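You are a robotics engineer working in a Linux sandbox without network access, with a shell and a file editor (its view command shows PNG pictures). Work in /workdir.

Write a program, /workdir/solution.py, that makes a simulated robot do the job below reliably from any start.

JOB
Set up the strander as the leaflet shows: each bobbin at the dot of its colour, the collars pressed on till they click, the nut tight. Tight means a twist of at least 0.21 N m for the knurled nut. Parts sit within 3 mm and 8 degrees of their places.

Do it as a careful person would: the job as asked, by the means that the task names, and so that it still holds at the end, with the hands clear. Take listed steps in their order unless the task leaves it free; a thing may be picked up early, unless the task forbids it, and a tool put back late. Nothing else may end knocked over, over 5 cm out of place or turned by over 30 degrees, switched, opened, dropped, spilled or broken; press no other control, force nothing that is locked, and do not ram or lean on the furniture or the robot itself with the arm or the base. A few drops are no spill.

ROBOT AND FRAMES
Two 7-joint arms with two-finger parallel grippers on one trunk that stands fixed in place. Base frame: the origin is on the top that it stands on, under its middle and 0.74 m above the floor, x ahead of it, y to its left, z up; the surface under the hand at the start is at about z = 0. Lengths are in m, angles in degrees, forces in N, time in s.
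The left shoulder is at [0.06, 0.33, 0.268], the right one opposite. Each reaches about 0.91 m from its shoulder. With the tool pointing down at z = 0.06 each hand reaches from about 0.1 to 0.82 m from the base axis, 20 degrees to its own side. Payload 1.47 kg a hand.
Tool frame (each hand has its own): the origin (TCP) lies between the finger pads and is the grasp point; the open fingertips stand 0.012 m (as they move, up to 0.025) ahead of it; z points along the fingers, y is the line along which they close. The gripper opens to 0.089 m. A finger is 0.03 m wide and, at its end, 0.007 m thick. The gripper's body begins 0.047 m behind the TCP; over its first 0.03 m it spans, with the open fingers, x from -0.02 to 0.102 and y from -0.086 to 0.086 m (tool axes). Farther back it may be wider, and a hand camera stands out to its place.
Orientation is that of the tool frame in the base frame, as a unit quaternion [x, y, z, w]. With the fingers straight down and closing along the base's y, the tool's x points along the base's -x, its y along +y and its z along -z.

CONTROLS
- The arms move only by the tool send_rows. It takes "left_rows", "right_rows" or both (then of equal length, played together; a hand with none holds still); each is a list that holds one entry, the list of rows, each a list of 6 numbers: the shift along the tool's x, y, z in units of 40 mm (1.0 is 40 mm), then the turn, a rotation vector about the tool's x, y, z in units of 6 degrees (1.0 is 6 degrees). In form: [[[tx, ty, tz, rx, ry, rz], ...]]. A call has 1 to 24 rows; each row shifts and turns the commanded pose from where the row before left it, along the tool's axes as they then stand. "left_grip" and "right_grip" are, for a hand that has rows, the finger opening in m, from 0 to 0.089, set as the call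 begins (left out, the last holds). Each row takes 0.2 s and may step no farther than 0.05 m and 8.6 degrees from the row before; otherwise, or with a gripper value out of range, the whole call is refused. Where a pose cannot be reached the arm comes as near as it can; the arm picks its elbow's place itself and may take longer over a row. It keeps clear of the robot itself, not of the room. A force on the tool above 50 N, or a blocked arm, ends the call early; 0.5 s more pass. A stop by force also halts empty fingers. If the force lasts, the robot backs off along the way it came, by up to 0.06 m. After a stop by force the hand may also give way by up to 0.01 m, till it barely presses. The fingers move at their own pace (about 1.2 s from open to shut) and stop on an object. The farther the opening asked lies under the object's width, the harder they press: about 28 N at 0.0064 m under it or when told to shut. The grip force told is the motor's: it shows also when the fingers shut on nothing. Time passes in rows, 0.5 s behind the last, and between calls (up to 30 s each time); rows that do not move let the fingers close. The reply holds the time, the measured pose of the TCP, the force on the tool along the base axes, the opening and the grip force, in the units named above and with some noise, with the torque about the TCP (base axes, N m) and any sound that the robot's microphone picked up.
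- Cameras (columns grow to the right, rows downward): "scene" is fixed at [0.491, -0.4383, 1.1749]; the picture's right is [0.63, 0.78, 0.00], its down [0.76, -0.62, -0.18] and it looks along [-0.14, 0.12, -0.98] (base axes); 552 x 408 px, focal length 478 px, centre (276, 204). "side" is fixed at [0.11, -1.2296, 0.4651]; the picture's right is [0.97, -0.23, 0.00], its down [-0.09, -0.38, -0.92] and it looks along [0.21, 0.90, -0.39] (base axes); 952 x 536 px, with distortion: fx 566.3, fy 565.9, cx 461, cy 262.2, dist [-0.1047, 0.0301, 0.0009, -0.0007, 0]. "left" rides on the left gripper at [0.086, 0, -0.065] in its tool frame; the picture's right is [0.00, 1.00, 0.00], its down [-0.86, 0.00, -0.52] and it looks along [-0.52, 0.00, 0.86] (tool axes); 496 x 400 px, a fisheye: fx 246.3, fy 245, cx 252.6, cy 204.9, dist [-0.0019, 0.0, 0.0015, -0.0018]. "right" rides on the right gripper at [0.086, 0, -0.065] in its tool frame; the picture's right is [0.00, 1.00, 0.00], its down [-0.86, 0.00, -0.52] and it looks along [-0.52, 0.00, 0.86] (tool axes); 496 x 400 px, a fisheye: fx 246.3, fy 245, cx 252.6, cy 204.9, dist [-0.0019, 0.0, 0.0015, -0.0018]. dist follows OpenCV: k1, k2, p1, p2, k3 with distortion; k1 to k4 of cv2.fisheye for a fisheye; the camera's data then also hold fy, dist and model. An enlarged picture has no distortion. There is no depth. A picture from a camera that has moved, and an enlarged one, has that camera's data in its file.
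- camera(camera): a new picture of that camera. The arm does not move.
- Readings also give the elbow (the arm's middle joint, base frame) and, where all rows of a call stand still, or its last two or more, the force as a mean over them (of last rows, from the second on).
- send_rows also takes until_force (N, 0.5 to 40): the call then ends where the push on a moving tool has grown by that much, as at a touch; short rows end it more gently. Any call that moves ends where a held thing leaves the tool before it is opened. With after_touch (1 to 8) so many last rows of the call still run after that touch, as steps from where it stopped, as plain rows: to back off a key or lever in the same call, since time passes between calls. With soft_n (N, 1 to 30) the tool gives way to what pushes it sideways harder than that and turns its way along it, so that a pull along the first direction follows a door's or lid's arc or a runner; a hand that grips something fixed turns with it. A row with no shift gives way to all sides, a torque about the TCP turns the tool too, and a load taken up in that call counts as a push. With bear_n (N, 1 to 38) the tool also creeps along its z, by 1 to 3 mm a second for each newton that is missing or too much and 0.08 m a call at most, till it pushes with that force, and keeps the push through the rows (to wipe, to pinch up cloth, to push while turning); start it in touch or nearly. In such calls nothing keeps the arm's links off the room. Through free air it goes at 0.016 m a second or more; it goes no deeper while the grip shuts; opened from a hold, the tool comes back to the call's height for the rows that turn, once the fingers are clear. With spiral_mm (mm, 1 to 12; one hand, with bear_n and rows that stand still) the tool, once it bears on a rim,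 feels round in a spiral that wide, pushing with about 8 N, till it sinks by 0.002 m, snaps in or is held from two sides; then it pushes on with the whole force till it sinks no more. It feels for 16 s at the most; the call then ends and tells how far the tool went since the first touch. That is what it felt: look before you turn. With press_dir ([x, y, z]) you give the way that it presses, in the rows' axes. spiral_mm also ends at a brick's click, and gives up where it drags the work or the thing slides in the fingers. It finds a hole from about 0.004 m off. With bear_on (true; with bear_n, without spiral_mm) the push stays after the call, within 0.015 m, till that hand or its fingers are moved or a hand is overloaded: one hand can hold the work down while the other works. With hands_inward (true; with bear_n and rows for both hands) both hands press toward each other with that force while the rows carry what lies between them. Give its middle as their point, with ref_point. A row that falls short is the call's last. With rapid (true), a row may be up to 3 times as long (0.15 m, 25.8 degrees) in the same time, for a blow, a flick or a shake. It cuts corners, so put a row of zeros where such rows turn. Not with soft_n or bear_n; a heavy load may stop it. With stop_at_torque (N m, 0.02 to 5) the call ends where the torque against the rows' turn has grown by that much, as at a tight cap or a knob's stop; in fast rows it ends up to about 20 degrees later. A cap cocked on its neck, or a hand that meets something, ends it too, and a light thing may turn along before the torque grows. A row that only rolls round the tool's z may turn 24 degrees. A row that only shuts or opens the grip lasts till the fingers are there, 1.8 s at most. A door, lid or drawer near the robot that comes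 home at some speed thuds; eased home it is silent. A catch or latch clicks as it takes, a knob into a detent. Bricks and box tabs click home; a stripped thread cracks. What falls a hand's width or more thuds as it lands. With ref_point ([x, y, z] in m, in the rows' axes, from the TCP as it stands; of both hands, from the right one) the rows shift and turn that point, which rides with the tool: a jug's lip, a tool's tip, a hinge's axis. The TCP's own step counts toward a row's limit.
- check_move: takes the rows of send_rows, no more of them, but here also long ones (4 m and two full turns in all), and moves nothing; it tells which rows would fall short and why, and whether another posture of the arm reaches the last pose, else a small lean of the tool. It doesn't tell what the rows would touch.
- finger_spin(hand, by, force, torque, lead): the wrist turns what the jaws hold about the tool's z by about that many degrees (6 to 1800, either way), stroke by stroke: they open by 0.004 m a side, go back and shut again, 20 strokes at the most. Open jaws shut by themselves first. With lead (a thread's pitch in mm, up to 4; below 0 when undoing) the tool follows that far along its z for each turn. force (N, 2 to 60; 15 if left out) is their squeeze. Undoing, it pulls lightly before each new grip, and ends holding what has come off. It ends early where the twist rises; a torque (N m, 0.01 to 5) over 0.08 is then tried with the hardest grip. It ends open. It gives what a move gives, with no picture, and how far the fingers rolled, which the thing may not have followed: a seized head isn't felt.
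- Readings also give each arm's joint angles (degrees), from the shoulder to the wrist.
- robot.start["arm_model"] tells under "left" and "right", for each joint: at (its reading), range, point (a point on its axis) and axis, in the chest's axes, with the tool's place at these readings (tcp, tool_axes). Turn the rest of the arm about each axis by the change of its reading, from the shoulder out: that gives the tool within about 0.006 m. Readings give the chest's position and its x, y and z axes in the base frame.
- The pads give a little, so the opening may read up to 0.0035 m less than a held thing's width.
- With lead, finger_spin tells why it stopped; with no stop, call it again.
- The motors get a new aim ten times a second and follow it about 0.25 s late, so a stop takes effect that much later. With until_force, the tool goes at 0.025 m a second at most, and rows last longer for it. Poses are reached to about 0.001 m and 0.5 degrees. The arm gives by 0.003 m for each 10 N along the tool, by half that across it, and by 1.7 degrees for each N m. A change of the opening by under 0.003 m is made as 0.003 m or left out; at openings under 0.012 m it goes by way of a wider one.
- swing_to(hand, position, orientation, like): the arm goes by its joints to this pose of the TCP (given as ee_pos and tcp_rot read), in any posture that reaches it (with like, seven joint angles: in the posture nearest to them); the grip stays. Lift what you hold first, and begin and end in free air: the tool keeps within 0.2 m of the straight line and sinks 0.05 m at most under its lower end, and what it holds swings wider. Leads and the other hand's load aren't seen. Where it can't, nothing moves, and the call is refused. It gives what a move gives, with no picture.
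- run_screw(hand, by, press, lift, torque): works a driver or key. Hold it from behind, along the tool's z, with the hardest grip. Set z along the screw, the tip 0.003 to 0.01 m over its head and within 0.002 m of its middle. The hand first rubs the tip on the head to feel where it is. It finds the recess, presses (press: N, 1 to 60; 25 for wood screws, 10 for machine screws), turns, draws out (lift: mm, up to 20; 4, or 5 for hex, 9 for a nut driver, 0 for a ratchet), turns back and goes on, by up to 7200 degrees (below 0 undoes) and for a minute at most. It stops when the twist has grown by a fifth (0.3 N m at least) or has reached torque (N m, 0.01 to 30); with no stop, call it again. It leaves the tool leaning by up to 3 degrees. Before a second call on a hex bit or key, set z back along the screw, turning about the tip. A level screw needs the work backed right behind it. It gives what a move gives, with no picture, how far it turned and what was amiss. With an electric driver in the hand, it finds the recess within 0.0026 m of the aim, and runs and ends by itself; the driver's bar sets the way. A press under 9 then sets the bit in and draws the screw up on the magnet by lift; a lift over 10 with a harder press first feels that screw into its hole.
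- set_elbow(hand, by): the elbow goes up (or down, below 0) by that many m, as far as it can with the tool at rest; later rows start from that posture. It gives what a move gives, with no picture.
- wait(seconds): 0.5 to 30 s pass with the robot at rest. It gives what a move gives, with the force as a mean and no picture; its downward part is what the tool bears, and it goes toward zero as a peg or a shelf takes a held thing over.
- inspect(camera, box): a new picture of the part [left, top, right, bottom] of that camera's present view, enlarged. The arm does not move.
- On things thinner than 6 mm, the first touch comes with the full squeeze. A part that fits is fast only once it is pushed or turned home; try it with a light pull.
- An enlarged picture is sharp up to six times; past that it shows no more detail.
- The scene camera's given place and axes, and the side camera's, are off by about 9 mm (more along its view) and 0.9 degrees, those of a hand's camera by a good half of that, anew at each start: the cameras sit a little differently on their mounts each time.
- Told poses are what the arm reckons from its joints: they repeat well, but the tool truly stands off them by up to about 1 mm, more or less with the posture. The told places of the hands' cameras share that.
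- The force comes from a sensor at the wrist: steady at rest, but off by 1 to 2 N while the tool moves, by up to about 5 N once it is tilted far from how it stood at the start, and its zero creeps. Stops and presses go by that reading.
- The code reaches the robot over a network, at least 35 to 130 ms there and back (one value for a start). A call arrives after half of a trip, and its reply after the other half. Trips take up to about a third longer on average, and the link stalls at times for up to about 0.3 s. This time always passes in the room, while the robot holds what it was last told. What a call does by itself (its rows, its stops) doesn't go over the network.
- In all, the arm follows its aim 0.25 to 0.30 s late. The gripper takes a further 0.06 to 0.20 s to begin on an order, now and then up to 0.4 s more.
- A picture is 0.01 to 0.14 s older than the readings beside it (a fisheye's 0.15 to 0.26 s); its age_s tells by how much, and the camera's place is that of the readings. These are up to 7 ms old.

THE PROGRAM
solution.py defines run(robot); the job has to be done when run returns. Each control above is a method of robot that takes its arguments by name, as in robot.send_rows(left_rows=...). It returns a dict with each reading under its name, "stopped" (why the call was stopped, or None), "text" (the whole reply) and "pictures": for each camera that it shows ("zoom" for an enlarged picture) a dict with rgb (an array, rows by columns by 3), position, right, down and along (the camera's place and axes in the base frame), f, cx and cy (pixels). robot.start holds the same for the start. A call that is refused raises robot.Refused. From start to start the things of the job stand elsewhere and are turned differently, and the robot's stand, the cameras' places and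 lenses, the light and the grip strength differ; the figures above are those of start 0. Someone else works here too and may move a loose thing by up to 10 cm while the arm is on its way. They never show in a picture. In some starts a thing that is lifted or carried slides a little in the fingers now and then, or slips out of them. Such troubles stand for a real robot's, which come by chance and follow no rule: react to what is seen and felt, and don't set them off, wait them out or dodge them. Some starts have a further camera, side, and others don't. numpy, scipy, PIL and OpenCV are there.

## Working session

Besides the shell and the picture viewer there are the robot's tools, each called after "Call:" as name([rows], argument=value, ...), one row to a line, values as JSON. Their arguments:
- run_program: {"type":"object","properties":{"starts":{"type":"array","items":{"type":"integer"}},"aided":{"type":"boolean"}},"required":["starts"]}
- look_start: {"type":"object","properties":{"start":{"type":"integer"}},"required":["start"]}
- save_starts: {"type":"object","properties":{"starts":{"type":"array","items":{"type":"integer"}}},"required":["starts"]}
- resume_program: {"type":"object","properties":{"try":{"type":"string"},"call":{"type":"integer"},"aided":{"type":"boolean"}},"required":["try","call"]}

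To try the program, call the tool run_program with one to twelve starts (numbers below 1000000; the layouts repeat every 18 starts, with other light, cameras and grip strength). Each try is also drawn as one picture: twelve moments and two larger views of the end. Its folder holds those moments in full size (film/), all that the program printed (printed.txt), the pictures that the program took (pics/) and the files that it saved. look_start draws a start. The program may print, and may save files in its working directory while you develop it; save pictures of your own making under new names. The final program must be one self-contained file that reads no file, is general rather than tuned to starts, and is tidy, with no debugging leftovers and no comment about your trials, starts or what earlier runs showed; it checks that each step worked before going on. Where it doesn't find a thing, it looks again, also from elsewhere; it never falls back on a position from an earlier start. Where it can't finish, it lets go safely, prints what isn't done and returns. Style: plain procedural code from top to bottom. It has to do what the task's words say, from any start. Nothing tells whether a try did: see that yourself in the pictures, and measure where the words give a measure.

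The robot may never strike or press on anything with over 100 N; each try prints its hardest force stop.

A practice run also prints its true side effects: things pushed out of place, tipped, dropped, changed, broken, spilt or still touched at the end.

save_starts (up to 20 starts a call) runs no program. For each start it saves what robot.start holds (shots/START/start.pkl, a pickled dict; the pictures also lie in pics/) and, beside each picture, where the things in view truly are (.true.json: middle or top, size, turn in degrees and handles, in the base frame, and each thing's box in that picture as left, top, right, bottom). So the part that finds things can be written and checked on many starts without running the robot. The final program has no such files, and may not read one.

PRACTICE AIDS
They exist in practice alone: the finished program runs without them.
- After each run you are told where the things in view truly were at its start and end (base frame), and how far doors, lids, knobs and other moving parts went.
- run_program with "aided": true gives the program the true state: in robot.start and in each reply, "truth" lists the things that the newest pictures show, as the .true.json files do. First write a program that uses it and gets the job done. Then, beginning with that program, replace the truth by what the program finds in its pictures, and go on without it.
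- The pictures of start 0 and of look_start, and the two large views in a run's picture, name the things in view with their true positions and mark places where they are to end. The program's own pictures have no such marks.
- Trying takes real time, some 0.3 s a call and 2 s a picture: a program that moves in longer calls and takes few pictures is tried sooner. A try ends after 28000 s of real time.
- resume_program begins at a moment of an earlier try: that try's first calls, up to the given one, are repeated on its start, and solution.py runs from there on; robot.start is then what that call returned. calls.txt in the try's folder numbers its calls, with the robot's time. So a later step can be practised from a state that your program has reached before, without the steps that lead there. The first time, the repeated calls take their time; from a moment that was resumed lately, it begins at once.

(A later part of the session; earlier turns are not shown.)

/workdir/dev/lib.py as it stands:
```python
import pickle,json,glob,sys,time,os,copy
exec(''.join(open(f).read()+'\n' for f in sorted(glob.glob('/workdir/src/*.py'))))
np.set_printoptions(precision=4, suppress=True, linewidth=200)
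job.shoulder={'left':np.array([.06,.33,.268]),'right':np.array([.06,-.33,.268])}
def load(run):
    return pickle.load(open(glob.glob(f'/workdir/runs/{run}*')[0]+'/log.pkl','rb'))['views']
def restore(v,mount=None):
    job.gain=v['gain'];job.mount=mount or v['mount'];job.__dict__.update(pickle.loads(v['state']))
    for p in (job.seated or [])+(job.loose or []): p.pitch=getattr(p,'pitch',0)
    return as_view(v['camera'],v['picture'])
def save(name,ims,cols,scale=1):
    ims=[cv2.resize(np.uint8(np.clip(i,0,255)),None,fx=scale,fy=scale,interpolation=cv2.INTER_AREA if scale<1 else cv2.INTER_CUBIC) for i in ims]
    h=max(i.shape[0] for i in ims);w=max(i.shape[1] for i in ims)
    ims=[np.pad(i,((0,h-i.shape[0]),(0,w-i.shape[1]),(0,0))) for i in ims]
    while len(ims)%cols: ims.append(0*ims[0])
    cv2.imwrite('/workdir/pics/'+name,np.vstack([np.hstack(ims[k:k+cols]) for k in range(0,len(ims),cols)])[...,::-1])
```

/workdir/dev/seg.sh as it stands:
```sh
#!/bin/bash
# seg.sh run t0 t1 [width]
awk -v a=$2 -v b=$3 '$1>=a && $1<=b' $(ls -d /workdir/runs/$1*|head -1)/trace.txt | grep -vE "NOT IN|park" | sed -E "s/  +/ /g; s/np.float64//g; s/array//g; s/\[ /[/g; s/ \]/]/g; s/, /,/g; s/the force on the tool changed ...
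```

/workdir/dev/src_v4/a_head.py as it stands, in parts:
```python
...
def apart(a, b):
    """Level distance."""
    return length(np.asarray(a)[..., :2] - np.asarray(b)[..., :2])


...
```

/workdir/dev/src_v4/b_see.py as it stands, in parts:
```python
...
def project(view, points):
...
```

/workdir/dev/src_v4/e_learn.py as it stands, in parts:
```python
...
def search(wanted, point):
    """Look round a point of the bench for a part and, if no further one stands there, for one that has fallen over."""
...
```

Call:
run_program(starts=[1,3,4,6,8,9,10,11,13,14,16,17], aided=true)

```text
start 1: the program ran to its end; ended at 1500 s after 1004 calls; force stops 0; side effects: none; picture: runs/024_start1/film.png
truly, at the start (base frame, m): red core bobbin middle [0.441, -0.085, 0.025], turned -133.0 degrees; blue core bobbin middle [0.202, -0.136, 0.025], turned 94.0 degrees; yellow core bobbin middle [0.245, -0.01, 0.025], turned -175.0 degrees; green core bobbin middle [0.449, 0.056, 0.025], turned 80.0 degrees; brown core bobbin middle [0.146, -0.014, 0.025], turned 58.0 degrees; white core bobbin middle [0.343, 0.008, 0.025], turned 166.0 degrees; lay plate middle [0.544, -0.598, 0.009], turned -35.0 degrees; die bridge middle [0.085, -0.631, 0.008], turned -63.0 degrees; closing die middle [0.304, -0.736, 0.011], turned 6.0 degrees; locking collar middle [0.278, -0.424, 0.008], turned 153.0 degrees; locking collar middle [0.211, -0.49, 0.008], turned 104.0 degrees; locking collar middle [0.28, -0.552, 0.008], turned 164.0 degrees; locking collar middle [0.474, -0.32, 0.008], turned -24.0 degrees; locking collar middle [0.383, -0.486, 0.008], turned -16.0 degrees; locking collar middle [0.39, -0.621, 0.008], turned -134.0 degrees; knurled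 nut middle [0.463, -0.712, 0.011], turned 118.0 degrees
truly, at the end (base frame, m): red core bobbin middle [0.237, -0.249, 0.065], turned -133.0 degrees; blue core bobbin middle [0.281, -0.326, 0.065], turned 34.0 degrees; yellow core bobbin middle [0.369, -0.326, 0.065], turned -175.0 degrees; green core bobbin middle [0.413, -0.25, 0.065], turned 65.0 degrees; brown core bobbin middle [0.369, -0.174, 0.065], turned 57.0 degrees; white core bobbin middle [0.281, -0.173, 0.065], turned 135.0 degrees; lay plate middle [0.325, -0.25, 0.134], turned -31.0 degrees; die bridge middle [0.325, -0.25, 0.193], turned -90.0 degrees; closing die middle [0.325, -0.249, 0.203], turned -144.0 degrees; locking collar middle [0.369, -0.174, 0.099], turned 168.0 degrees; locking collar middle [0.413, -0.25, 0.099], turned 103.0 degrees; locking collar middle [0.281, -0.174, 0.099], turned -167.0 degrees; locking collar middle [0.369, -0.326, 0.099], turned -47.0 degrees; locking collar middle [0.281, -0.326, 0.099], turned -16.0 degrees; locking collar middle [0.237, -0.25, 0.099], turned -134.0 degrees; knurled nut middle [0.325, -0.25, 0.153], turned 100.0 degrees
Trying again: the right hand was stopped in row 11 (right hand): the held thing left the tool; the commanded pose is now the measured one.
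The strander is set up.
real 1340 s, robot 1500 s

start 3: the program ran to its end; ended at 1399 s after 886 calls; force stops 0; side effects: none; picture: runs/024_start3/film.png
truly, at the start (base frame, m): red core bobbin middle [0.455, 0.448, 0.025], turned 73.0 degrees; blue core bobbin middle [0.197, 0.456, 0.025], turned -78.0 degrees; yellow core bobbin middle [0.338, 0.57, 0.025], turned -178.0 degrees; green core bobbin middle [0.499, 0.533, 0.025], turned 51.0 degrees; brown core bobbin middle [0.19, 0.594, 0.025], turned -135.0 degrees; white core bobbin middle [0.34, 0.48, 0.025], turned -144.0 degrees; lay plate middle [0.463, 0.056, 0.009], turned 163.0 degrees; die bridge middle [0.106, -0.138, 0.008], turned 22.0 degrees; closing die middle [0.355, -0.102, 0.011], turned -95.0 degrees; locking collar middle [0.224, 0.158, 0.008], turned -118.0 degrees; locking collar middle [0.171, -0.025, 0.008], turned 164.0 degrees; locking collar middle [0.262, 0.034, 0.008], turned -146.0 degrees; locking collar middle [0.329, 0.053, 0.008], turned 140.0 degrees; locking collar middle [0.299, -0.059, 0.008], turned 174.0 degrees; locking collar middle [0.522, -0.035, 0.008], turned 102.0 degrees; knurled nut middle [0.552, -0.123, 0.011], turned -7.0 degrees
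truly, at the end (base frame, m): red core bobbin middle [0.237, 0.249, 0.065], turned 28.0 degrees; blue core bobbin middle [0.282, 0.174, 0.065], turned -33.0 degrees; yellow core bobbin middle [0.369, 0.174, 0.065], turned -174.0 degrees; green core bobbin middle [0.413, 0.25, 0.065], turned 51.0 degrees; brown core bobbin middle [0.369, 0.326, 0.065], turned -135.0 degrees; white core bobbin middle [0.281, 0.326, 0.065], turned -160.0 degrees; lay plate middle [0.325, 0.25, 0.134], turned 150.0 degrees; die bridge middle [0.324, 0.25, 0.193], turned 90.0 degrees; closing die middle [0.324, 0.25, 0.203], turned -95.0 degrees; locking collar middle [0.369, 0.326, 0.099], turned -91.0 degrees; locking collar middle [0.237, 0.25, 0.099], turned 163.0 degrees; locking collar middle [0.281, 0.174, 0.099], turned -117.0 degrees; locking collar middle [0.413, 0.25, 0.099], turned 140.0 degrees; locking collar middle [0.281, 0.326, 0.099], turned 174.0 degrees; locking collar middle [0.369, 0.174, 0.099], turned 102.0 degrees; knurled nut middle [0.325, 0.25, 0.153], turned -25.0 degrees
Trying again: the fingers met something beside the yellow bobbin.
The strander is set up.
real 1178 s, robot 1399 s

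start 4: the program ran to its end; ended at 3960 s after 2530 calls; force stops 0; side effects: none; picture: runs/024_start4/film.png
truly, at the start (base frame, m): red core bobbin middle [0.464, 0.332, 0.025], turned -177.0 degrees; blue core bobbin middle [0.182, 0.145, 0.025], turned -166.0 degrees; yellow core bobbin middle [0.237, 0.234, 0.025], turned 106.0 degrees; green core bobbin middle [0.433, 0.424, 0.025], turned 148.0 degrees; brown core bobbin middle [0.283, 0.373, 0.025], turned 121.0 degrees; white core bobbin middle [0.381, 0.301, 0.025], turned -33.0 degrees; lay plate middle [0.434, -0.216, 0.009], turned -86.0 degrees; die bridge middle [0.277, -0.42, 0.008], turned -160.0 degrees; closing die middle [0.432, -0.116, 0.011], turned -4.0 degrees; locking collar middle [0.211, -0.176, 0.008], turned -157.0 degrees; locking collar middle [0.21, -0.222, 0.008], turned 178.0 degrees; locking collar middle [0.315, -0.313, 0.008], turned 160.0 degrees; locking collar middle [0.413, -0.055, 0.008], turned 44.0 degrees; locking collar middle [0.351, -0.24, 0.008], turned 160.0 degrees; locking collar middle [0.267, -0.313, 0.008], turned -126.0 degrees; knurled nut middle [0.552, -0.318, 0.011], turned -36.0 degrees
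truly, at the end (base frame, m): red core bobbin middle [0.237, 0.049, 0.065], turned 155.0 degrees; blue core bobbin middle [0.281, -0.027, 0.065], turned -136.0 degrees; yellow core bobbin middle [0.37, -0.026, 0.065], turned 31.0 degrees; green core bobbin middle [0.413, 0.049, 0.065], turned 164.0 degrees; brown core bobbin middle [0.37, 0.126, 0.065], turned 121.0 degrees; white core bobbin middle [0.282, 0.126, 0.065], turned -113.0 degrees; lay plate middle [0.434, -0.216, 0.009], turned -86.0 degrees; die bridge middle [0.277, -0.42, 0.008], turned -160.0 degrees; closing die middle [0.432, -0.116, 0.011], turned -4.0 degrees; locking collar middle [0.281, -0.026, 0.099], turned -155.0 degrees; locking collar middle [0.365, -0.082, 0.02], turned 151.0 degrees; locking collar middle [0.237, 0.05, 0.099], turned 160.0 degrees; locking collar middle [0.413, 0.05, 0.099], turned -61.0 degrees; locking collar middle [0.281, 0.126, 0.099], turned 161.0 degrees; locking collar middle [0.369, -0.026, 0.099], turned -65.0 degrees; knurled nut middle [0.552, -0.318, 0.011], turned -36.0 degrees
Trying again: the left hand was stopped in row 1 (left hand): the held thing left the tool; the commanded pose is now the measured one.
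Trying again: the right hand was stopped in row 1 (right hand): the held thing left the tool; the commanded pose is now the measured one.
Trying again: the right hand was stopped in row 10 (right hand): the held thing left the tool; the commanded pose is now the measured one.
Trying again: the collar is not to be found.
Trying again: the collar is not to be found.
Trying again: the collar is not to be found.
Trying again: the fingers missed the collar.
Trying again: the collar is not where it was.
Giving up: the collar is not where it was. Not done: collar, plate, nut, bridge, die.
real 3837 s, robot 3960 s

start 6: the program ran to its end; ended at 1413 s after 884 calls; force stops 0; side effects: none; picture: runs/024_start6/film.png
truly, at the start (base frame, m): red core bobbin middle [0.484, 0.513, 0.025], turned -4.0 degrees; blue core bobbin middle [0.281, 0.454, 0.025], turned -142.0 degrees; yellow core bobbin middle [0.322, 0.653, 0.025], turned -90.0 degrees; green core bobbin middle [0.378, 0.563, 0.025], turned -165.0 degrees; brown core bobbin middle [0.155, 0.529, 0.025], turned -3.0 degrees; white core bobbin middle [0.487, 0.391, 0.025], turned 156.0 degrees; lay plate middle [0.48, 0.091, 0.009], turned -66.0 degrees; die bridge middle [0.218, -0.22, 0.008], turned 10.0 degrees; closing die middle [0.517, -0.055, 0.011], turned -99.0 degrees; locking collar middle [0.216, 0.125, 0.008], turned 31.0 degrees; locking collar middle [0.185, 0.075, 0.008], turned 38.0 degrees; locking collar middle [0.268, -0.07, 0.008], turned 173.0 degrees; locking collar middle [0.354, 0.07, 0.008], turned -162.0 degrees; locking collar middle [0.36, -0.027, 0.008], turned -162.0 degrees; locking collar middle [0.452, -0.007, 0.008], turned 12.0 degrees; knurled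 nut middle [0.451, -0.158, 0.011], turned 32.0 degrees
truly, at the end (base frame, m): red core bobbin middle [0.238, 0.25, 0.065], turned -4.0 degrees; blue core bobbin middle [0.281, 0.173, 0.065], turned 143.0 degrees; yellow core bobbin middle [0.369, 0.174, 0.065], turned -90.0 degrees; green core bobbin middle [0.413, 0.249, 0.065], turned -165.0 degrees; brown core bobbin middle [0.37, 0.326, 0.065], turned -3.0 degrees; white core bobbin middle [0.281, 0.325, 0.065], turned 141.0 degrees; lay plate middle [0.326, 0.25, 0.134], turned -90.0 degrees; die bridge middle [0.325, 0.249, 0.193], turned -90.0 degrees; closing die middle [0.325, 0.25, 0.203], turned -100.0 degrees; locking collar middle [0.413, 0.25, 0.099], turned 30.0 degrees; locking collar middle [0.369, 0.174, 0.099], turned 40.0 degrees; locking collar middle [0.281, 0.326, 0.099], turned 174.0 degrees; locking collar middle [0.369, 0.326, 0.099], turned -163.0 degrees; locking collar middle [0.281, 0.174, 0.099], turned -147.0 degrees; locking collar middle [0.237, 0.25, 0.099], turned 2.0 degrees; knurled nut middle [0.325, 0.25, 0.153], turned 17.0 degrees
Trying again: the fingers missed the collar.
The strander is set up.
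real 1200 s, robot 1413 s

start 8: the program ran to its end; ended at 1410 s after 883 calls; force stops 0; side effects: none; picture: runs/024_start8/film.png
truly, at the start (base frame, m): red core bobbin middle [0.463, 0.207, 0.025], turned -163.0 degrees; blue core bobbin middle [0.123, 0.238, 0.025], turned 16.0 degrees; yellow core bobbin middle [0.332, 0.491, 0.025], turned -111.0 degrees; green core bobbin middle [0.493, 0.482, 0.025], turned 37.0 degrees; brown core bobbin middle [0.131, 0.459, 0.025], turned 152.0 degrees; white core bobbin middle [0.381, 0.322, 0.025], turned 153.0 degrees; lay plate middle [0.465, -0.129, 0.009], turned -109.0 degrees; die bridge middle [0.227, -0.275, 0.008], turned -94.0 degrees; closing die middle [0.099, -0.098, 0.011], turned 143.0 degrees; locking collar middle [0.23, -0.085, 0.008], turned 160.0 degrees; locking collar middle [0.293, -0.146, 0.008], turned -168.0 degrees; locking collar middle [0.361, -0.257, 0.008], turned 111.0 degrees; locking collar middle [0.478, 0.022, 0.008], turned -176.0 degrees; locking collar middle [0.322, -0.201, 0.008], turned 121.0 degrees; locking collar middle [0.288, -0.257, 0.008], turned -161.0 degrees; knurled nut middle [0.471, -0.254, 0.011], turned 152.0 degrees
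truly, at the end (base frame, m): red core bobbin middle [0.237, 0.1, 0.065], turned -148.0 degrees; blue core bobbin middle [0.282, 0.024, 0.065], turned -59.0 degrees; yellow core bobbin middle [0.37, 0.023, 0.065], turned -126.0 degrees; green core bobbin middle [0.413, 0.1, 0.065], turned 52.0 degrees; brown core bobbin middle [0.37, 0.176, 0.065], turned 107.0 degrees; white core bobbin middle [0.281, 0.175, 0.065], turned 138.0 degrees; lay plate middle [0.325, 0.1, 0.134], turned -90.0 degrees; die bridge middle [0.326, 0.1, 0.193], turned -90.0 degrees; closing die middle [0.326, 0.1, 0.203], turned 143.0 degrees; locking collar middle [0.413, 0.1, 0.099], turned 159.0 degrees; locking collar middle [0.369, 0.024, 0.099], turned -169.0 degrees; locking collar middle [0.281, 0.176, 0.099], turned 110.0 degrees; locking collar middle [0.369, 0.176, 0.099], turned -176.0 degrees; locking collar middle [0.281, 0.024, 0.099], turned 151.0 degrees; locking collar middle [0.237, 0.1, 0.099], turned -161.0 degrees; knurled nut middle [0.325, 0.1, 0.153], turned 135.0 degrees
The strander is set up.
real 1148 s, robot 1410 s

start 9: the program ran to its end; ended at 1285 s after 860 calls; force stops 0; side effects: none; picture: runs/024_start9/film.png
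truly, at the start (base frame, m): red core bobbin middle [0.444, 0.415, 0.025], turned 65.0 degrees; blue core bobbin middle [0.207, 0.364, 0.025], turned 58.0 degrees; yellow core bobbin middle [0.204, 0.53, 0.025], turned -168.0 degrees; green core bobbin middle [0.446, 0.658, 0.025], turned -73.0 degrees; brown core bobbin middle [0.117, 0.643, 0.025], turned 30.0 degrees; white core bobbin middle [0.327, 0.533, 0.025], turned -13.0 degrees; lay plate middle [0.072, 0.133, 0.009], turned -121.0 degrees; die bridge middle [0.299, -0.246, 0.008], turned 158.0 degrees; closing die middle [0.239, -0.086, 0.011], turned 129.0 degrees; locking collar middle [0.462, 0.158, 0.008], turned 81.0 degrees; locking collar middle [0.353, 0.051, 0.008], turned 159.0 degrees; locking collar middle [0.416, -0.029, 0.008], turned -107.0 degrees; locking collar middle [0.466, 0.053, 0.008], turned 80.0 degrees; locking collar middle [0.309, -0.004, 0.008], turned -146.0 degrees; locking collar middle [0.372, -0.132, 0.008], turned 1.0 degrees; knurled nut middle [0.572, -0.05, 0.011], turned -5.0 degrees
truly, at the end (base frame, m): red core bobbin middle [0.238, 0.25, 0.065], turned 31.0 degrees; blue core bobbin middle [0.281, 0.173, 0.065], turned 174.0 degrees; yellow core bobbin middle [0.369, 0.173, 0.065], turned -168.0 degrees; green core bobbin middle [0.413, 0.249, 0.065], turned -87.0 degrees; brown core bobbin middle [0.369, 0.326, 0.065], turned 15.0 degrees; white core bobbin middle [0.281, 0.326, 0.065], turned 3.0 degrees; lay plate middle [0.325, 0.25, 0.134], turned -90.0 degrees; die bridge middle [0.325, 0.25, 0.193], turned -90.0 degrees; closing die middle [0.325, 0.25, 0.203], turned 129.0 degrees; locking collar middle [0.369, 0.174, 0.099], turned 80.0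 degrees; locking collar middle [0.369, 0.326, 0.099], turned 172.0 degrees; locking collar middle [0.281, 0.326, 0.099], turned -121.0 degrees; locking collar middle [0.413, 0.25, 0.099], turned 79.0 degrees; locking collar middle [0.281, 0.174, 0.099], turned -114.0 degrees; locking collar middle [0.237, 0.25, 0.099], turned 1.0 degrees; knurled nut middle [0.325, 0.25, 0.153], turned -19.0 degrees
Trying again: the left hand was stopped in row 2 (left hand): the held thing left the tool; the commanded pose is now the measured one.
Trying again: the white bobbin is not where it was.
The strander is set up.
real 1115 s, robot 1285 s

start 10: the program ran to its end; ended at 1296 s after 827 calls; force stops 0; side effects: none; picture: runs/024_start10/film.png
truly, at the start (base frame, m): red core bobbin middle [0.422, 0.126, 0.025], turned -169.0 degrees; blue core bobbin middle [0.143, 0.152, 0.025], turned 55.0 degrees; yellow core bobbin middle [0.294, 0.35, 0.025], turned -80.0 degrees; green core bobbin middle [0.49, 0.309, 0.025], turned -69.0 degrees; brown core bobbin middle [0.199, 0.421, 0.025], turned 162.0 degrees; white core bobbin middle [0.302, 0.221, 0.025], turned 87.0 degrees; lay plate middle [0.507, -0.209, 0.009], turned 10.0 degrees; die bridge middle [0.174, -0.106, 0.008], turned 84.0 degrees; closing die middle [0.49, -0.433, 0.011], turned -46.0 degrees; locking collar middle [0.421, -0.263, 0.008], turned 35.0 degrees; locking collar middle [0.274, -0.245, 0.008], turned -159.0 degrees; locking collar middle [0.254, -0.296, 0.008], turned -44.0 degrees; locking collar middle [0.484, -0.041, 0.008], turned 38.0 degrees; locking collar middle [0.364, -0.31, 0.008], turned -147.0 degrees; locking collar middle [0.314, -0.333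, 0.008], turned -128.0 degrees; knurled nut middle [0.569, -0.337, 0.011], turned 47.0 degrees
truly, at the end (base frame, m): red core bobbin middle [0.237, 0.0, 0.065], turned -155.0 degrees; blue core bobbin middle [0.281, -0.076, 0.065], turned 25.0 degrees; yellow core bobbin middle [0.368, -0.076, 0.065], turned -95.0 degrees; green core bobbin middle [0.413, 0.0, 0.065], turned -69.0 degrees; brown core bobbin middle [0.369, 0.076, 0.065], turned 147.0 degrees; white core bobbin middle [0.281, 0.076, 0.065], turned 102.0 degrees; lay plate middle [0.325, 0.0, 0.134], turned 31.0 degrees; die bridge middle [0.325, -0.001, 0.193], turned 90.0 degrees; closing die middle [0.325, -0.001, 0.203], turned -45.0 degrees; locking collar middle [0.369, -0.076, 0.099], turned 34.0 degrees; locking collar middle [0.413, 0.0, 0.099], turned -159.0 degrees; locking collar middle [0.369, 0.076, 0.099], turned -44.0 degrees; locking collar middle [0.281, 0.076, 0.099], turned 52.0 degrees; locking collar middle [0.281, -0.076, 0.099], turned -132.0 degrees; locking collar middle [0.237, 0.0, 0.099], turned -127.0 degrees; knurled nut middle [0.325, 0.0, 0.153], turned 30.0 degrees
The strander is set up.
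real 1149 s, robot 1296 s

start 11: the program ran to its end; ended at 1204 s after 807 calls; force stops 0; side effects: none; picture: runs/024_start11/film.png
truly, at the start (base frame, m): red core bobbin middle [0.421, -0.109, 0.025], turned 103.0 degrees; blue core bobbin middle [0.189, 0.035, 0.025], turned 75.0 degrees; yellow core bobbin middle [0.402, 0.025, 0.025], turned 111.0 degrees; green core bobbin middle [0.338, 0.118, 0.025], turned 165.0 degrees; brown core bobbin middle [0.256, 0.15, 0.025], turned -152.0 degrees; white core bobbin middle [0.316, -0.064, 0.025], turned 167.0 degrees; lay plate middle [0.529, -0.53, 0.009], turned 77.0 degrees; die bridge middle [0.061, -0.591, 0.008], turned -102.0 degrees; closing die middle [0.422, -0.389, 0.011], turned 135.0 degrees; locking collar middle [0.2, -0.382, 0.008], turned 11.0 degrees; locking collar middle [0.338, -0.543, 0.008], turned -155.0 degrees; locking collar middle [0.216, -0.476, 0.008], turned -163.0 degrees; locking collar middle [0.304, -0.471, 0.008], turned -71.0 degrees; locking collar middle [0.366, -0.427, 0.008], turned -137.0 degrees; locking collar middle [0.312, -0.595, 0.008], turned -99.0 degrees; knurled nut middle [0.429, -0.576, 0.011], turned 180.0 degrees
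truly, at the end (base frame, m): red core bobbin middle [0.237, -0.25, 0.065], turned 106.0 degrees; blue core bobbin middle [0.281, -0.326, 0.065], turned 85.0 degrees; yellow core bobbin middle [0.369, -0.326, 0.065], turned 111.0 degrees; green core bobbin middle [0.412, -0.25, 0.065], turned 165.0 degrees; brown core bobbin middle [0.369, -0.174, 0.065], turned -153.0 degrees; white core bobbin middle [0.281, -0.174, 0.065], turned -93.0 degrees; lay plate middle [0.325, -0.25, 0.134], turned 90.0 degrees; die bridge middle [0.324, -0.25, 0.193], turned -90.0 degrees; closing die middle [0.324, -0.25, 0.203], turned 136.0 degrees; locking collar middle [0.413, -0.25, 0.099], turned 12.0 degrees; locking collar middle [0.281, -0.174, 0.099], turned -124.0 degrees; locking collar middle [0.369, -0.326, 0.099], turned -179.0 degrees; locking collar middle [0.281, -0.326, 0.099], turned -86.0 degrees; locking collar middle [0.369, -0.174, 0.099], turned -122.0 degrees; locking collar middle [0.237, -0.25, 0.099], turned -101.0 degrees; knurled nut middle [0.325, -0.25, 0.153], turned 163.0 degrees
The strander is set up.
real 1035 s, robot 1204 s

start 13: the program ran to its end; ended at 1390 s after 950 calls; force stops 0; side effects: none; picture: runs/024_start13/film.png
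truly, at the start (base frame, m): red core bobbin middle [0.436, -0.015, 0.025], turned 79.0 degrees; blue core bobbin middle [0.163, -0.018, 0.025], turned 95.0 degrees; yellow core bobbin middle [0.363, 0.096, 0.025], turned 99.0 degrees; green core bobbin middle [0.588, 0.102, 0.025], turned 173.0 degrees; brown core bobbin middle [0.281, 0.061, 0.025], turned -88.0 degrees; white core bobbin middle [0.429, -0.092, 0.025], turned 100.0 degrees; lay plate middle [0.371, -0.678, 0.009], turned -21.0 degrees; die bridge middle [0.095, -0.59, 0.008], turned -64.0 degrees; closing die middle [0.464, -0.548, 0.011], turned 32.0 degrees; locking collar middle [0.216, -0.335, 0.008], turned 135.0 degrees; locking collar middle [0.215, -0.506, 0.008], turned -180.0 degrees; locking collar middle [0.223, -0.612, 0.008], turned 151.0 degrees; locking collar middle [0.368, -0.44, 0.008], turned -157.0 degrees; locking collar middle [0.339, -0.544, 0.008], turned 172.0 degrees; locking collar middle [0.412, -0.575, 0.008], turned -178.0 degrees; knurled nut middle [0.454, -0.418, 0.011], turned -141.0 degrees
truly, at the end (base frame, m): red core bobbin middle [0.237, -0.25, 0.065], turned 49.0 degrees; blue core bobbin middle [0.281, -0.326, 0.065], turned 98.0 degrees; yellow core bobbin middle [0.369, -0.326, 0.065], turned 99.0 degrees; green core bobbin middle [0.412, -0.25, 0.065], turned 154.0 degrees; brown core bobbin middle [0.369, -0.174, 0.065], turned -88.0 degrees; white core bobbin middle [0.281, -0.174, 0.065], turned 85.0 degrees; lay plate middle [0.325, -0.25, 0.134], turned -30.0 degrees; die bridge middle [0.325, -0.251, 0.193], turned -90.0 degrees; closing die middle [0.325, -0.251, 0.203], turned 33.0 degrees; locking collar middle [0.369, -0.174,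 0.099], turned 136.0 degrees; locking collar middle [0.281, -0.326, 0.099], turned -165.0 degrees; locking collar middle [0.281, -0.174, 0.099], turned 151.0 degrees; locking collar middle [0.413, -0.25, 0.099], turned -162.0 degrees; locking collar middle [0.237, -0.25, 0.099], turned 172.0 degrees; locking collar middle [0.369, -0.326, 0.099], turned -163.0 degrees; knurled nut middle [0.325, -0.25, 0.153], turned -158.0 degrees
Trying again: the blue bobbin is not where it was.
Trying again: the right hand was stopped in row 9 (right hand): the held thing left the tool; the commanded pose is now the measured one.
The strander is set up.
real 1253 s, robot 1390 s

start 14: the program ran to its end; ended at 1664 s after 1068 calls; force stops 0; side effects: none; picture: runs/024_start14/film.png
truly, at the start (base frame, m): red core bobbin middle [0.41, 0.366, 0.025], turned 100.0 degrees; blue core bobbin middle [0.251, 0.286, 0.025], turned -151.0 degrees; yellow core bobbin middle [0.247, 0.482, 0.025], turned 0.0 degrees; green core bobbin middle [0.371, 0.516, 0.025], turned 10.0 degrees; brown core bobbin middle [0.205, 0.393, 0.025], turned 20.0 degrees; white core bobbin middle [0.314, 0.364, 0.025], turned 179.0 degrees; lay plate middle [0.433, -0.376, 0.009], turned -72.0 degrees; die bridge middle [0.127, 0.112, 0.008], turned 103.0 degrees; closing die middle [0.075, -0.077, 0.011], turned -143.0 degrees; locking collar middle [0.242, -0.106, 0.008], turned -135.0 degrees; locking collar middle [0.208, -0.172, 0.008], turned 155.0 degrees; locking collar middle [0.313, -0.145, 0.008], turned 90.0 degrees; locking collar middle [0.39, -0.1, 0.008], turned -46.0 degrees; locking collar middle [0.291, -0.082, 0.008], turned -19.0 degrees; locking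 collar middle [0.323, -0.235, 0.008], turned -55.0 degrees; knurled nut middle [0.462, -0.282, 0.011], turned 125.0 degrees
truly, at the end (base frame, m): red core bobbin middle [0.237, 0.099, 0.065], turned -75.0 degrees; blue core bobbin middle [0.282, 0.024, 0.065], turned 104.0 degrees; yellow core bobbin middle [0.369, 0.023, 0.065], turned 0.0 degrees; green core bobbin middle [0.413, 0.099, 0.065], turned 10.0 degrees; brown core bobbin middle [0.37, 0.176, 0.065], turned 6.0 degrees; white core bobbin middle [0.282, 0.176, 0.065], turned 179.0 degrees; lay plate middle [0.325, 0.1, 0.134], turned -90.0 degrees; die bridge middle [0.325, 0.1, 0.193], turned 90.0 degrees; closing die middle [0.325, 0.1, 0.203], turned -143.0 degrees; locking collar middle [0.281, 0.024, 0.099], turned -121.0 degrees; locking collar middle [0.413, 0.1, 0.099], turned 155.0 degrees; locking collar middle [0.281, 0.176, 0.099], turned 89.0 degrees; locking collar middle [0.369, 0.024, 0.099], turned -47.0 degrees; locking collar middle [0.369, 0.176, 0.099], turned -14.0 degrees; locking collar middle [0.237, 0.1, 0.099], turned -52.0 degrees; knurled nut middle [0.325, 0.1, 0.153], turned 106.0 degrees
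Trying again: the left hand was stopped in row 11 (left hand): the held thing left the tool; the commanded pose is now the measured one.
Trying again: the red bobbin is not where it was.
The strander is set up.
real 1404 s, robot 1664 s

start 16: the program ran to its end; ended at 1408 s after 947 calls; force stops 0; side effects: none; picture: runs/024_start16/film.png
truly, at the start (base frame, m): red core bobbin middle [0.421, 0.448, 0.025], turned 169.0 degrees; blue core bobbin middle [0.161, 0.496, 0.025], turned 170.0 degrees; yellow core bobbin middle [0.345, 0.554, 0.025], turned 13.0 degrees; green core bobbin middle [0.45, 0.649, 0.025], turned -117.0 degrees; brown core bobbin middle [0.107, 0.584, 0.025], turned -9.0 degrees; white core bobbin middle [0.333, 0.452, 0.025], turned -151.0 degrees; lay plate middle [0.442, -0.026, 0.009], turned 174.0 degrees; die bridge middle [0.191, -0.024, 0.008], turned -92.0 degrees; closing die middle [0.052, 0.109, 0.011], turned 135.0 degrees; locking collar middle [0.296, 0.046, 0.008], turned 124.0 degrees; locking collar middle [0.289, -0.032, 0.008], turned 7.0 degrees; locking collar middle [0.373, -0.196, 0.008], turned -69.0 degrees; locking collar middle [0.438, 0.066, 0.008], turned 76.0 degrees; locking collar middle [0.361, 0.02, 0.008], turned 166.0 degrees; locking collar middle [0.261, -0.151, 0.008], turned -92.0 degrees; knurled nut middle [0.254, -0.229, 0.011], turned 29.0 degrees
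truly, at the end (base frame, m): red core bobbin middle [0.238, 0.25, 0.065], turned 154.0 degrees; blue core bobbin middle [0.282, 0.173, 0.065], turned 125.0 degrees; yellow core bobbin middle [0.369, 0.174, 0.065], turned 13.0 degrees; green core bobbin middle [0.413, 0.25, 0.065], turned -132.0 degrees; brown core bobbin middle [0.37, 0.326, 0.065], turned -24.0 degrees; white core bobbin middle [0.282, 0.326, 0.065], turned -169.0 degrees; lay plate middle [0.325, 0.25, 0.134], turned -150.0 degrees; die bridge middle [0.325, 0.25, 0.193], turned -90.0 degrees; closing die middle [0.325, 0.25, 0.203], turned 135.0 degrees; locking collar middle [0.369, 0.326, 0.099], turned 124.0 degrees; locking collar middle [0.281, 0.174, 0.099], turned 36.0 degrees; locking collar middle [0.281, 0.326, 0.099], turned -68.0 degrees; locking collar middle [0.413, 0.25, 0.099], turned 76.0 degrees; locking collar middle [0.237, 0.25, 0.099], turned 167.0 degrees; locking collar middle [0.369, 0.174, 0.099], turned -92.0 degrees; knurled nut middle [0.325, 0.25, 0.153], turned 12.0 degrees
Trying again: the fingers missed the plate.
Trying again: the right hand was stopped in row 2 (right hand): the held thing left the tool; the commanded pose is now the measured one.
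The strander is set up.
real 1192 s, robot 1408 s

start 17: the program ran to its end; ended at 1431 s after 933 calls; force stops 0; side effects: none; picture: runs/024_start17/film.png
truly, at the start (base frame, m): red core bobbin middle [0.435, 0.136, 0.025], turned -73.0 degrees; blue core bobbin middle [0.227, 0.098, 0.025], turned -156.0 degrees; yellow core bobbin middle [0.385, 0.263, 0.025], turned 66.0 degrees; green core bobbin middle [0.494, 0.295, 0.025], turned -132.0 degrees; brown core bobbin middle [0.135, 0.247, 0.025], turned -24.0 degrees; white core bobbin middle [0.258, 0.189, 0.025], turned 151.0 degrees; lay plate middle [0.452, -0.21, 0.009], turned -133.0 degrees; die bridge middle [0.232, -0.512, 0.008], turned 105.0 degrees; closing die middle [0.182, -0.113, 0.011], turned 30.0 degrees; locking collar middle [0.231, -0.263, 0.008], turned -77.0 degrees; locking collar middle [0.275, -0.32, 0.008], turned -177.0 degrees; locking collar middle [0.39, -0.496, 0.008], turned -39.0 degrees; locking collar middle [0.321, -0.281, 0.008], turned -148.0 degrees; locking collar middle [0.327, -0.223, 0.008], turned -148.0 degrees; locking collar middle [0.361, -0.402, 0.008], turned -42.0 degrees; knurled nut middle [0.627, -0.329, 0.011], turned -1.0 degrees
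truly, at the end (base frame, m): red core bobbin middle [0.237, -0.051, 0.065], turned -103.0 degrees; blue core bobbin middle [0.282, -0.126, 0.065], turned -142.0 degrees; yellow core bobbin middle [0.369, -0.126, 0.065], turned 66.0 degrees; green core bobbin middle [0.412, -0.05, 0.065], turned -140.0 degrees; brown core bobbin middle [0.369, 0.026, 0.065], turned -6.0 degrees; white core bobbin middle [0.281, 0.026, 0.065], turned 166.0 degrees; lay plate middle [0.325, -0.051, 0.134], turned -150.0 degrees; die bridge middle [0.325, -0.05, 0.193], turned 90.0 degrees; closing die middle [0.325, -0.051, 0.203], turned -44.0 degrees; locking collar middle [0.413, -0.05, 0.099], turned -78.0 degrees; locking collar middle [0.369, -0.126, 0.099], turned -163.0 degrees; locking collar middle [0.237, -0.05, 0.099], turned -40.0 degrees; locking collar middle [0.281, -0.126, 0.099], turned -133.0 degrees; locking collar middle [0.369, 0.026, 0.099], turned -86.0 degrees; locking collar middle [0.281, 0.026, 0.099], turned -42.0 degrees; knurled nut middle [0.325, -0.05, 0.153], turned -17.0 degrees
Trying again: the left hand was stopped in row 8 (left hand): the held thing left the tool; the commanded pose is now the measured one.
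The strander is set up.
real 1214 s, robot 1431 s
```

```bash
cd /workdir && for s in 3 6 16; do echo == $s; t=$(grep -E "SETBACK in take the fingers" runs/024_start$s/trace.txt | head -1 | awk '{print int($1)}'); dev/seg.sh 024_start$s $((t-12)) $((t+25)) 170 | grep -vE "picture|set_e" | head -18; done
```

```text
== 3
 280.2 send_ l 1 [0.3258 0.5565 0.1948 44.7727 0.] F [0.0,-0.3,0.5] w 0.062 
 281.3 look_at (([0.337 ,0.5683,0.]),14)
 281.3 find ('yellow bobbin',([0.3365,0.5704,0.]),0)
 281.3 plan ('yellow bobbin',([0.3365,0.5704,0.]),'left','cost 1.4',([45.,0.]),'to',([0.3672,0.1742,0.04]))
 283.2 send_ l 1 {'left_grip': 0.062} [0.3258 0.5565 0.1947 44.7727 0.] F [-0.1,-0.3,0.6] w 0.062 
 284.5 send_ l 2 [0.3371 0.5702 0.1944 44.7728 0.0436] F [-0.1,-0.1,0.7] w 0.062 
 286.7 send_ l 3 [0.3361 0.5706 0.1041 44.7727 -0.1059] F [-0.3,-0.5,0.3] w 0.062 
 287.8 measure ('yellow bobbin',([-0.1,-1. ,0.]),(0.0),0.97)
 289.0 send_ l 1 [0.3371 0.5695 0.1043 44.7728 0.0436] F [-0.1,-0.3,0.5] w 0.062 
 289.9 send_ l 1 [0.3359 0.5691 0.1055 45.2839 -0.0266] F [0.1,-0.4,0.4] w 0.062 
 292.7 send_ l 14 {'until_force': 6} [0.3361 0.5695 0.0691 45.3901 -0.1153] F [-1.0,0.1,2.3] w 0.062 ["row 10 (left hand): TOUCH
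 292.7 SETBACK in take the fingers met something beside the yellow bobbin
 292.7 SETBACK in mount the fingers met something beside the yellow bobbin
 292.7 recover 
 292.7 ---- state 4 yellow bobbin
 294.0 send_ l 1 [0.3356 0.5683 0.0818 45.2841 0.0707] F [-0.1,-0.4,0.6] w 0.062 
 296.8 send_ l 10 [0.4142 0.3989 0.1279 45.0286 0.1316] F [-0.2,-0.3,0.6] w 0.062 
 299.5 send_ l 10 [0.3903 0.1975 0.1808 45.0285 0.1936] F [0.0,-0.3,0.6] w 0.062 
== 6
 536.7 send_ l 1 {'left_grip': 0.034} [0.4377 0.0031 0.1956 -44.9224 -0.2556] F [0.1,-0.1,0.1] w 0.034 
 537.8 send_ l 2 [0.4516 -0.0077 0.1957 -44.9224 -0.2556] F [0.1,-0.4,0.1] w 0.034 
 539.0 send_ l 3 [0.4516 -0.0082 0.0934 -44.9224 -0.2556] F [0.0,-0.5,0.0] w 0.034 
 540.1 measure ('collar',([-0.8,0.3,0.]),(0.0),0.92)
 541.2 send_ l 1 [0.4499 -0.0078 0.0933 -44.9224 -0.2556] F [0.1,-0.2,0.2] w 0.034 
 542.0 send_ l 1 [0.4509 -0.0074 0.0946 -45.2841 0.2997] F [0.3,-0.3,0.0] w 0.034 
 545.5 send_ l 14 {'until_force': 6} [0.4517 -0.0069 0.0299 -45.2839 0.1499] F [0.2,-0.2,0.1] w 0.034 
 546.9 send_ l 1 {'left_grip': 0.016} [0.4517 -0.007 0.03 -45.3898 0.2997] F [0.2,-0.2,0.1] w 0.0161 
 548.1 send_ l 1 {'left_grip': 0.034} [0.4517 -0.007 0.03 -45.3898 0.2997] F [0.2,-0.1,0.1] w 0.034 
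 548.1 SETBACK in take the fingers missed the collar
 548.1 SETBACK in mount the fingers missed the collar
 548.1 recover 
 548.1 ---- state 9 collar
 549.3 send_ l 2 [0.45 -0.0068 0.0876 -45.3898 0.2997] F [0.2,-0.1,-0.1] w 0.034 
 553.7 send_ l 19 [0.2611 0.2261 0.2331 -45.434 0.4058] F [0.3,-0.2,0.0] w 0.034 
 555.6 send_ l 1 [0.2616 0.226 0.2332 -45.3898 0.2997] F [0.4,-0.3,0.0] w 0.034 
 556.7 measure ('collar',None,None,0.53)
 556.7 is_seated ('collar',False)
== 16
 827.1 look_at (([0.4424,-0.0259,0.]),2)
 827.1 find ('plate',([0.4426,-0.026 ,0.]),0)
 827.1 plan ('plate',([0.4426,-0.026 ,0.]),'left','cost 0.7',([285.,0.]),'to',([0.3251,0.25 ,0.125]))
 829.3 send_ l 1 {'left_grip': 0.039} [0.4306 -0.0147 0.1957 -44.9223 0.0621] F [-0.1,0.3,-0.2] w 0.0387 
 830.4 send_ l 2 [0.4426 -0.0261 0.1951 -51.439 0.0535] F [-0.3,0.2,-0.3] w 0.0387 
 831.6 send_ l 3 [0.4425 -0.0268 0.0971 -51.5425 -0.2027] F [-0.7,0.2,-0.3] w 0.0387 
 832.6 measure ('plate',([-0.6,-0.5,0.]),(23.6),1.0)
 833.7 send_ l 1 [0.4424 -0.0264 0.0972 -51.5423 -0.0498] F [-0.2,0.2,-0.2] w 0.0387 
 837.1 send_ l 14 {'until_force': 6} [0.4418 -0.026 0.0324 -51.5423 -0.0498] F [-0.3,0.0,-0.1] w 0.0387 
 838.5 send_ l 1 {'left_grip': 0.021} [0.4418 -0.026 0.0324 -51.5423 -0.0498] F [-0.3,0.1,-0.3] w 0.0208 
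 839.7 send_ l 1 {'left_grip': 0.039} [0.4418 -0.0261 0.0324 -51.5423 -0.0498] F [-0.2,0.2,-0.2] w 0.0387 
 839.7 SETBACK in take the fingers missed the plate
 839.7 SETBACK in mount the fingers missed the plate
 839.7 recover 
 839.7 ---- state 14 plate
 840.8 send_ l 2 [0.4418 -0.0263 0.0859 -51.5423 -0.0498] F [-0.6,0.2,-0.6] w 0.0387 
 844.5 send_ l 15 [0.349 0.2257 0.2688 -45.1339 0.2115] F [0.2,0.0,-0.5] w 0.0387 
 845.3 send_ l 1 [0.349 0.2253 0.2685 -45.0281 0.2117] F [-0.2,0.0,-0.3] w 0.0387 
```

```bash
cd /workdir && dev/seg.sh 024_start4 600 1500 170 | grep -vE "send_|set_e|picture|lower|measure|check_grip|is_seated|press_home|recover|find " | head -70
```

```text
 602.9 look_at (([0.349 ,-0.2373,0.]),10)
 602.9 plan ('collar',([0.3514,-0.2392,0.]),'right','cost 0.7',([15.,0.]),'to',([0.2815,0.126 ,0.091]))
 617.6 take ('collar',([0.0003,0.0002,0.0289,15.1743,-0.0454]))
 648.5 mount ==== DONE collar
 648.5 ---- state 9 collar
 648.5 plan ('collar',([0.3148,-0.3114,0.]),'right','cost 0.7',([0.,0.]),'to',([0.2377,0.0502,0.091]))
 661.2 look_at (([0.3148,-0.3114,0.]),9)
 661.2 plan ('collar',([0.315 ,-0.3118,0.]),'right','cost 0.7',([0.,0.]),'to',([0.2377,0.0502,0.091]))
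 675.2 take ('collar',([-0.0013,-0. ,0.0293,0.3438,-0.3438]))
 704.2 mount ==== DONE collar
 704.2 ---- state 10 collar
 704.2 plan ('collar',([0.2128,-0.1764,0.]),'right','cost 0.9',([90.,0.]),'to',([0.2814,-0.0256,0.091]))
 710.7 look_at (([0.2128,-0.1764,0.]),8)
 710.7 plan ('collar',([0.2102,-0.1749,0.]),'right','cost 0.9',([90.,0.]),'to',([0.2814,-0.0256,0.091]))
 723.8 take ('collar',([0. ,-0.0001,0.0303,89.8379,-0.0812]))
 755.6 mount ==== DONE collar
 755.6 ---- state 11 collar
 755.6 plan ('collar',([0.2673,-0.3112,0.]),'right','cost 1.2',([0.,0.]),'to',([0.3689,-0.0257,0.091]))
 763.8 look_at (([0.2673,-0.3112,0.]),7)
 763.8 plan ('collar',([0.2675,-0.3116,0.]),'right','cost 1.2',([0.,0.]),'to',([0.3689,-0.0257,0.091]))
 777.9 take ('collar',([-0.0002,0.0001,0.0291,-0.3438,0.0003]))
 782.1 SETBACK in mount the right hand was row 1 (right hand): the held thing left the tool
 787.8 look_at (([0.3522,-0.1934,0.]),7)
 787.8 ---- state 12 collar
 793.2 plan ('collar',([0.5202,-0.1334,0.]),'left','cost 2.7',([180.,0.]),'to',([0.3692,-0.0255,0.091]))
 829.0 look_at (([0.5202,-0.1334,0.]),7)
 838.5 pose_in ('collar','sure 0.71',([0.5211,-0.1316,0.]),0,0,'TRUE',[('locking coll',[0.521,-0.132,0.008],0)])
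 838.5 plan ('collar',([0.5211,-0.1316,0.]),'left','cost 2.0',([180.,0.]),'to',([0.3692,-0.0255,0.091]))
 861.2 take ('collar',([-0.0002,0.0001,0.029 ,179.8855,0.1145]))
 889.1 mount ==== DONE collar
 889.1 ---- state 13 collar
 889.1 plan ('collar',([0.2127,-0.2204,0.]),'right','cost 1.9',([30.,-10.]),'to',([0.4127,0.0501,0.091]))
 919.9 look_at (([0.2127,-0.2204,0.]),6)
 919.9 plan ('collar',([0.21 ,-0.2208,0.]),'right','cost 1.9',([30.,-10.]),'to',([0.4127,0.0501,0.091]))
 933.5 take ('collar',([0.0031,0.0017,0.0308,29.8715,-9.9286]))
 936.9 SETBACK in mount the right hand was row 10 (right hand): the held thing left the tool
 941.2 look_at (([0.3073,-0.1214,0.]),5)
 941.2 strays_in ('collar',[[0.349,0.083,0.038],[0.283,0.045,0.038]])
 946.6 pose_in ('collar','sure 0.35',([0.282 ,0.0514,0.038]),90,4,'TRUE',[])
 958.9 pose_in ('collar','sure 0.34',([0.2764,0.0511,0.038]),90,27,'TRUE',[])
 965.2 pose_in ('collar','sure 0.35',([0.2764,0.0511,0.038]),90,27,'TRUE',[])
 973.7 pose_in ('collar','sure 0.33',([0.2728,0.0516,0.038]),90,80,'TRUE',[])
 986.2 pose_in ('collar','sure 0.32',([0.3529,0.0923,0.038]),90,-3,'TRUE',[])
 995.1 pose_in ('collar','sure 0.36',([0.3576,0.0934,0.038]),90,144,'TRUE',[])
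1004.7 pose_in ('collar','sure 0.36',([0.3502,0.0937,0.038]),90,37,'TRUE',[])
1010.9 pose_in ('collar','sure 0.35',([0.3504,0.0937,0.038]),90,37,'TRUE',[])
1010.9 ---- state 14 collar
1020.0 plan ('collar',([0.4138,-0.0554,0.]),'right','cost 18.0',([330.,-10.]),'to',([0.35,-0.15,0.]))
1028.8 look_at (([0.4138,-0.0554,0.]),5)
1033.4 pose_in ('collar','sure 0.76',([0.4138,-0.0543,0.]),0,0,'TRUE',[('locking coll',[0.413,-0.055,0.008],0)])
1033.4 plan ('collar',([0.4138,-0.0543,0.]),'left','cost 17.7',([330.,-10.]),'to',([0.5 ,-0.05,0.]))
1080.6 take ('collar',([0.0124,-0.0072,0.0303,-30.0234,-9.8547]))
1093.3 set_down ('collar',0)
1093.3 plan ('collar',([0.5 ,-0.05,0.]),'left','cost 2.5',([60.,0.]),'to',([0.413 ,0.0503,0.091]))
1099.9 look_at (([0.5 ,-0.05,0.]),5)
1104.9 pose_in ('collar','sure 0.73',([0.4996,-0.0506,0.]),0,0,'TRUE',[('locking coll',[0.5,-0.051,0.008],0)])
1104.9 plan ('collar',([0.4996,-0.0506,0.]),'right','cost 1.7',([315.,0.]),'to',([0.413 ,0.0503,0.091]))
1150.2 take ('collar',([-0.0003,0.0003,0.029 ,-45.178 ,-0.044]))
1172.9 mount ==== DONE collar
1172.9 ---- state 15 collar
1200.1 look_at (([0.4453,0.3001,0.]),4)
1200.1 strays_in ('collar',[])
1211.2 look_at (([0.445 ,-0.1999,0.]),4)
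1211.2 strays_in ('collar',[])
1216.8 look_at (([0.175 ,-0.1998,0.]),4)
1216.8 strays_in ('collar',[])
1228.1 look_at (([0.1753,0.3002,0.]),4)
1228.1 strays_in ('collar',[[0.343,0.1,0.038]])
1234.7 pose_in ('collar','sure 0.39',([0.3438,0.0965,0.038]),90,75,'TRUE',[])
1243.3 pose_in ('collar','sure 0.42',([0.3513,0.1023,0.038]),90,86,'TRUE',[])
```

```bash
cd /workdir && python3 - <<'E' 2>&1 | tail -12
exec(open('dev/lib.py').read())
V=load('024_start4')
sel=[]
for i,v in enumerate(V):
    T=[t for t in (v['truth'] or []) if 'collar' in t['name'] and apart(t['centre'],(0.365,-0.082))<0.01]
    if T and 'model' in v['picture'] and v['picture'].get('model')=='fisheye': sel.append(i); last=T
print(sel,last)
ims=[]
for i in sel[:4]:
    view=restore(V[i]); p=project(view,np.array([0.365,-0.082,0.02])).astype(int)
    im=np.pad(V[i]['picture']['rgb'],((80,80),(80,80),(0,0)))[p[1]:p[1]+160,p[0]:p[0]+160]
    ims.append(im)
save('m.png',ims,2,3)
E
```

```text
[75, 85, 88, 93, 94, 95, 96, 101, 106, 115, 118, 127, 128, 129, 130, 143, 160, 161, 166, 176, 177, 178, 179, 180, 185, 193, 198, 199, 205, 210, 213, 218, 223, 229, 230, 231, 232, 233, 238, 243, 248, 249, 250, 255, 268, 273, 282, 294, 295, 296, 297, 302, 311, 312, 313, 314, 315, 316, 318] [{'name': 'locking collar', 'centre': [0.365, -0.082, 0.02], 'size': [0.024, 0.024, 0.016], 'yaw': 151.0, 'tilt': 180, 'foot_top_z': [0.012, 0.028]}]
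```

View /workdir/pics/m.png

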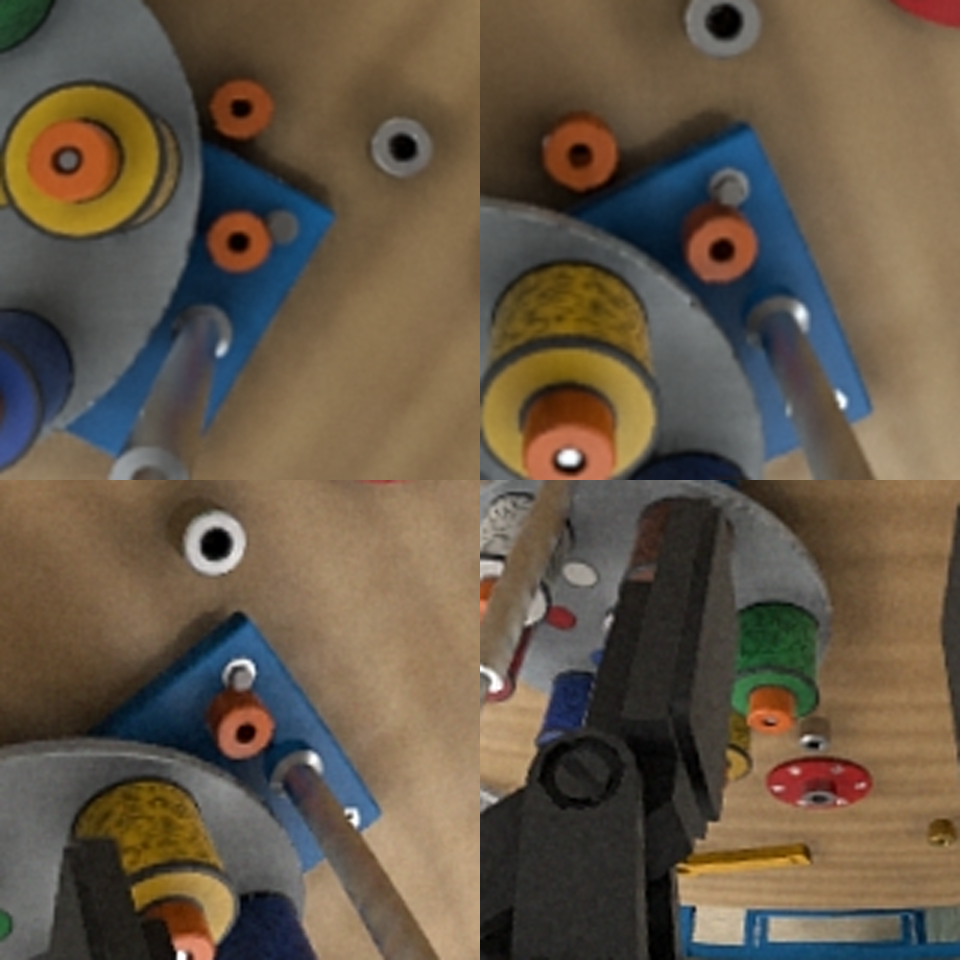

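```bash
cd /workdir && cat > dev/slips.py <<'E'
import glob,re,sys,numpy as np
for d in sorted(sum((glob.glob(f'/workdir/runs/{r}*') for r in sys.argv[1:]),[])):
    try: L=open(d+'/trace.txt').read().split('\n')
    except: continue
    t0=None;n=0
    for i,l in enumerate(L):
        if re.match(r'\s*[\d.]+ take ',l): t0=float(l.split()[0]);name=l.split("'")[1];n+=1;p0=re.search(r'\[([^\[\]]*)\] F',L[i-1])[1]
        if 'held thing left' in l and 'send_' in l:
            t=float(l.split()[0]);p=np.array(re.search(r'\[([^\[\]]*)\] F',l)[1].split(),float)
            lifting='take' in L[i+1]
            nxt=[re.search(r"TRUE', (.*)",x)[1] for x in L[i:i+150] if 'pose_in' in x and "TRUE', [(" in x][:1]
            print(d.split('/')[-1],'take#',n+lifting,'(lift)' if lifting else name,'dt %.1f'%(0 if lifting else t-t0),p[:3].round(2),nxt)
E
python3 dev/slips.py 017 018 019 021 022 024 | cut -c1-170
```

```text
019_start0 take# 16 (lift) dt 0.0 [ 0.45 -0.46  0.1 ] []
019_start13 take# 1 (lift) dt 0.0 [ 0.44 -0.01  0.11] []Traceback (most recent call last):
  File "/workdir/dev/slips.py", line 12, in <module>
    print(d.split('/')[-1],'take#',n+lifting,'(lift)' if lifting else name,'dt %.1f'%(0 if lifting else t-t0),p[:3].round(2),nxt)
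                                                                                                        ~^~~
TypeError: unsupported operand type(s) for -: 'float' and 'NoneType'
```

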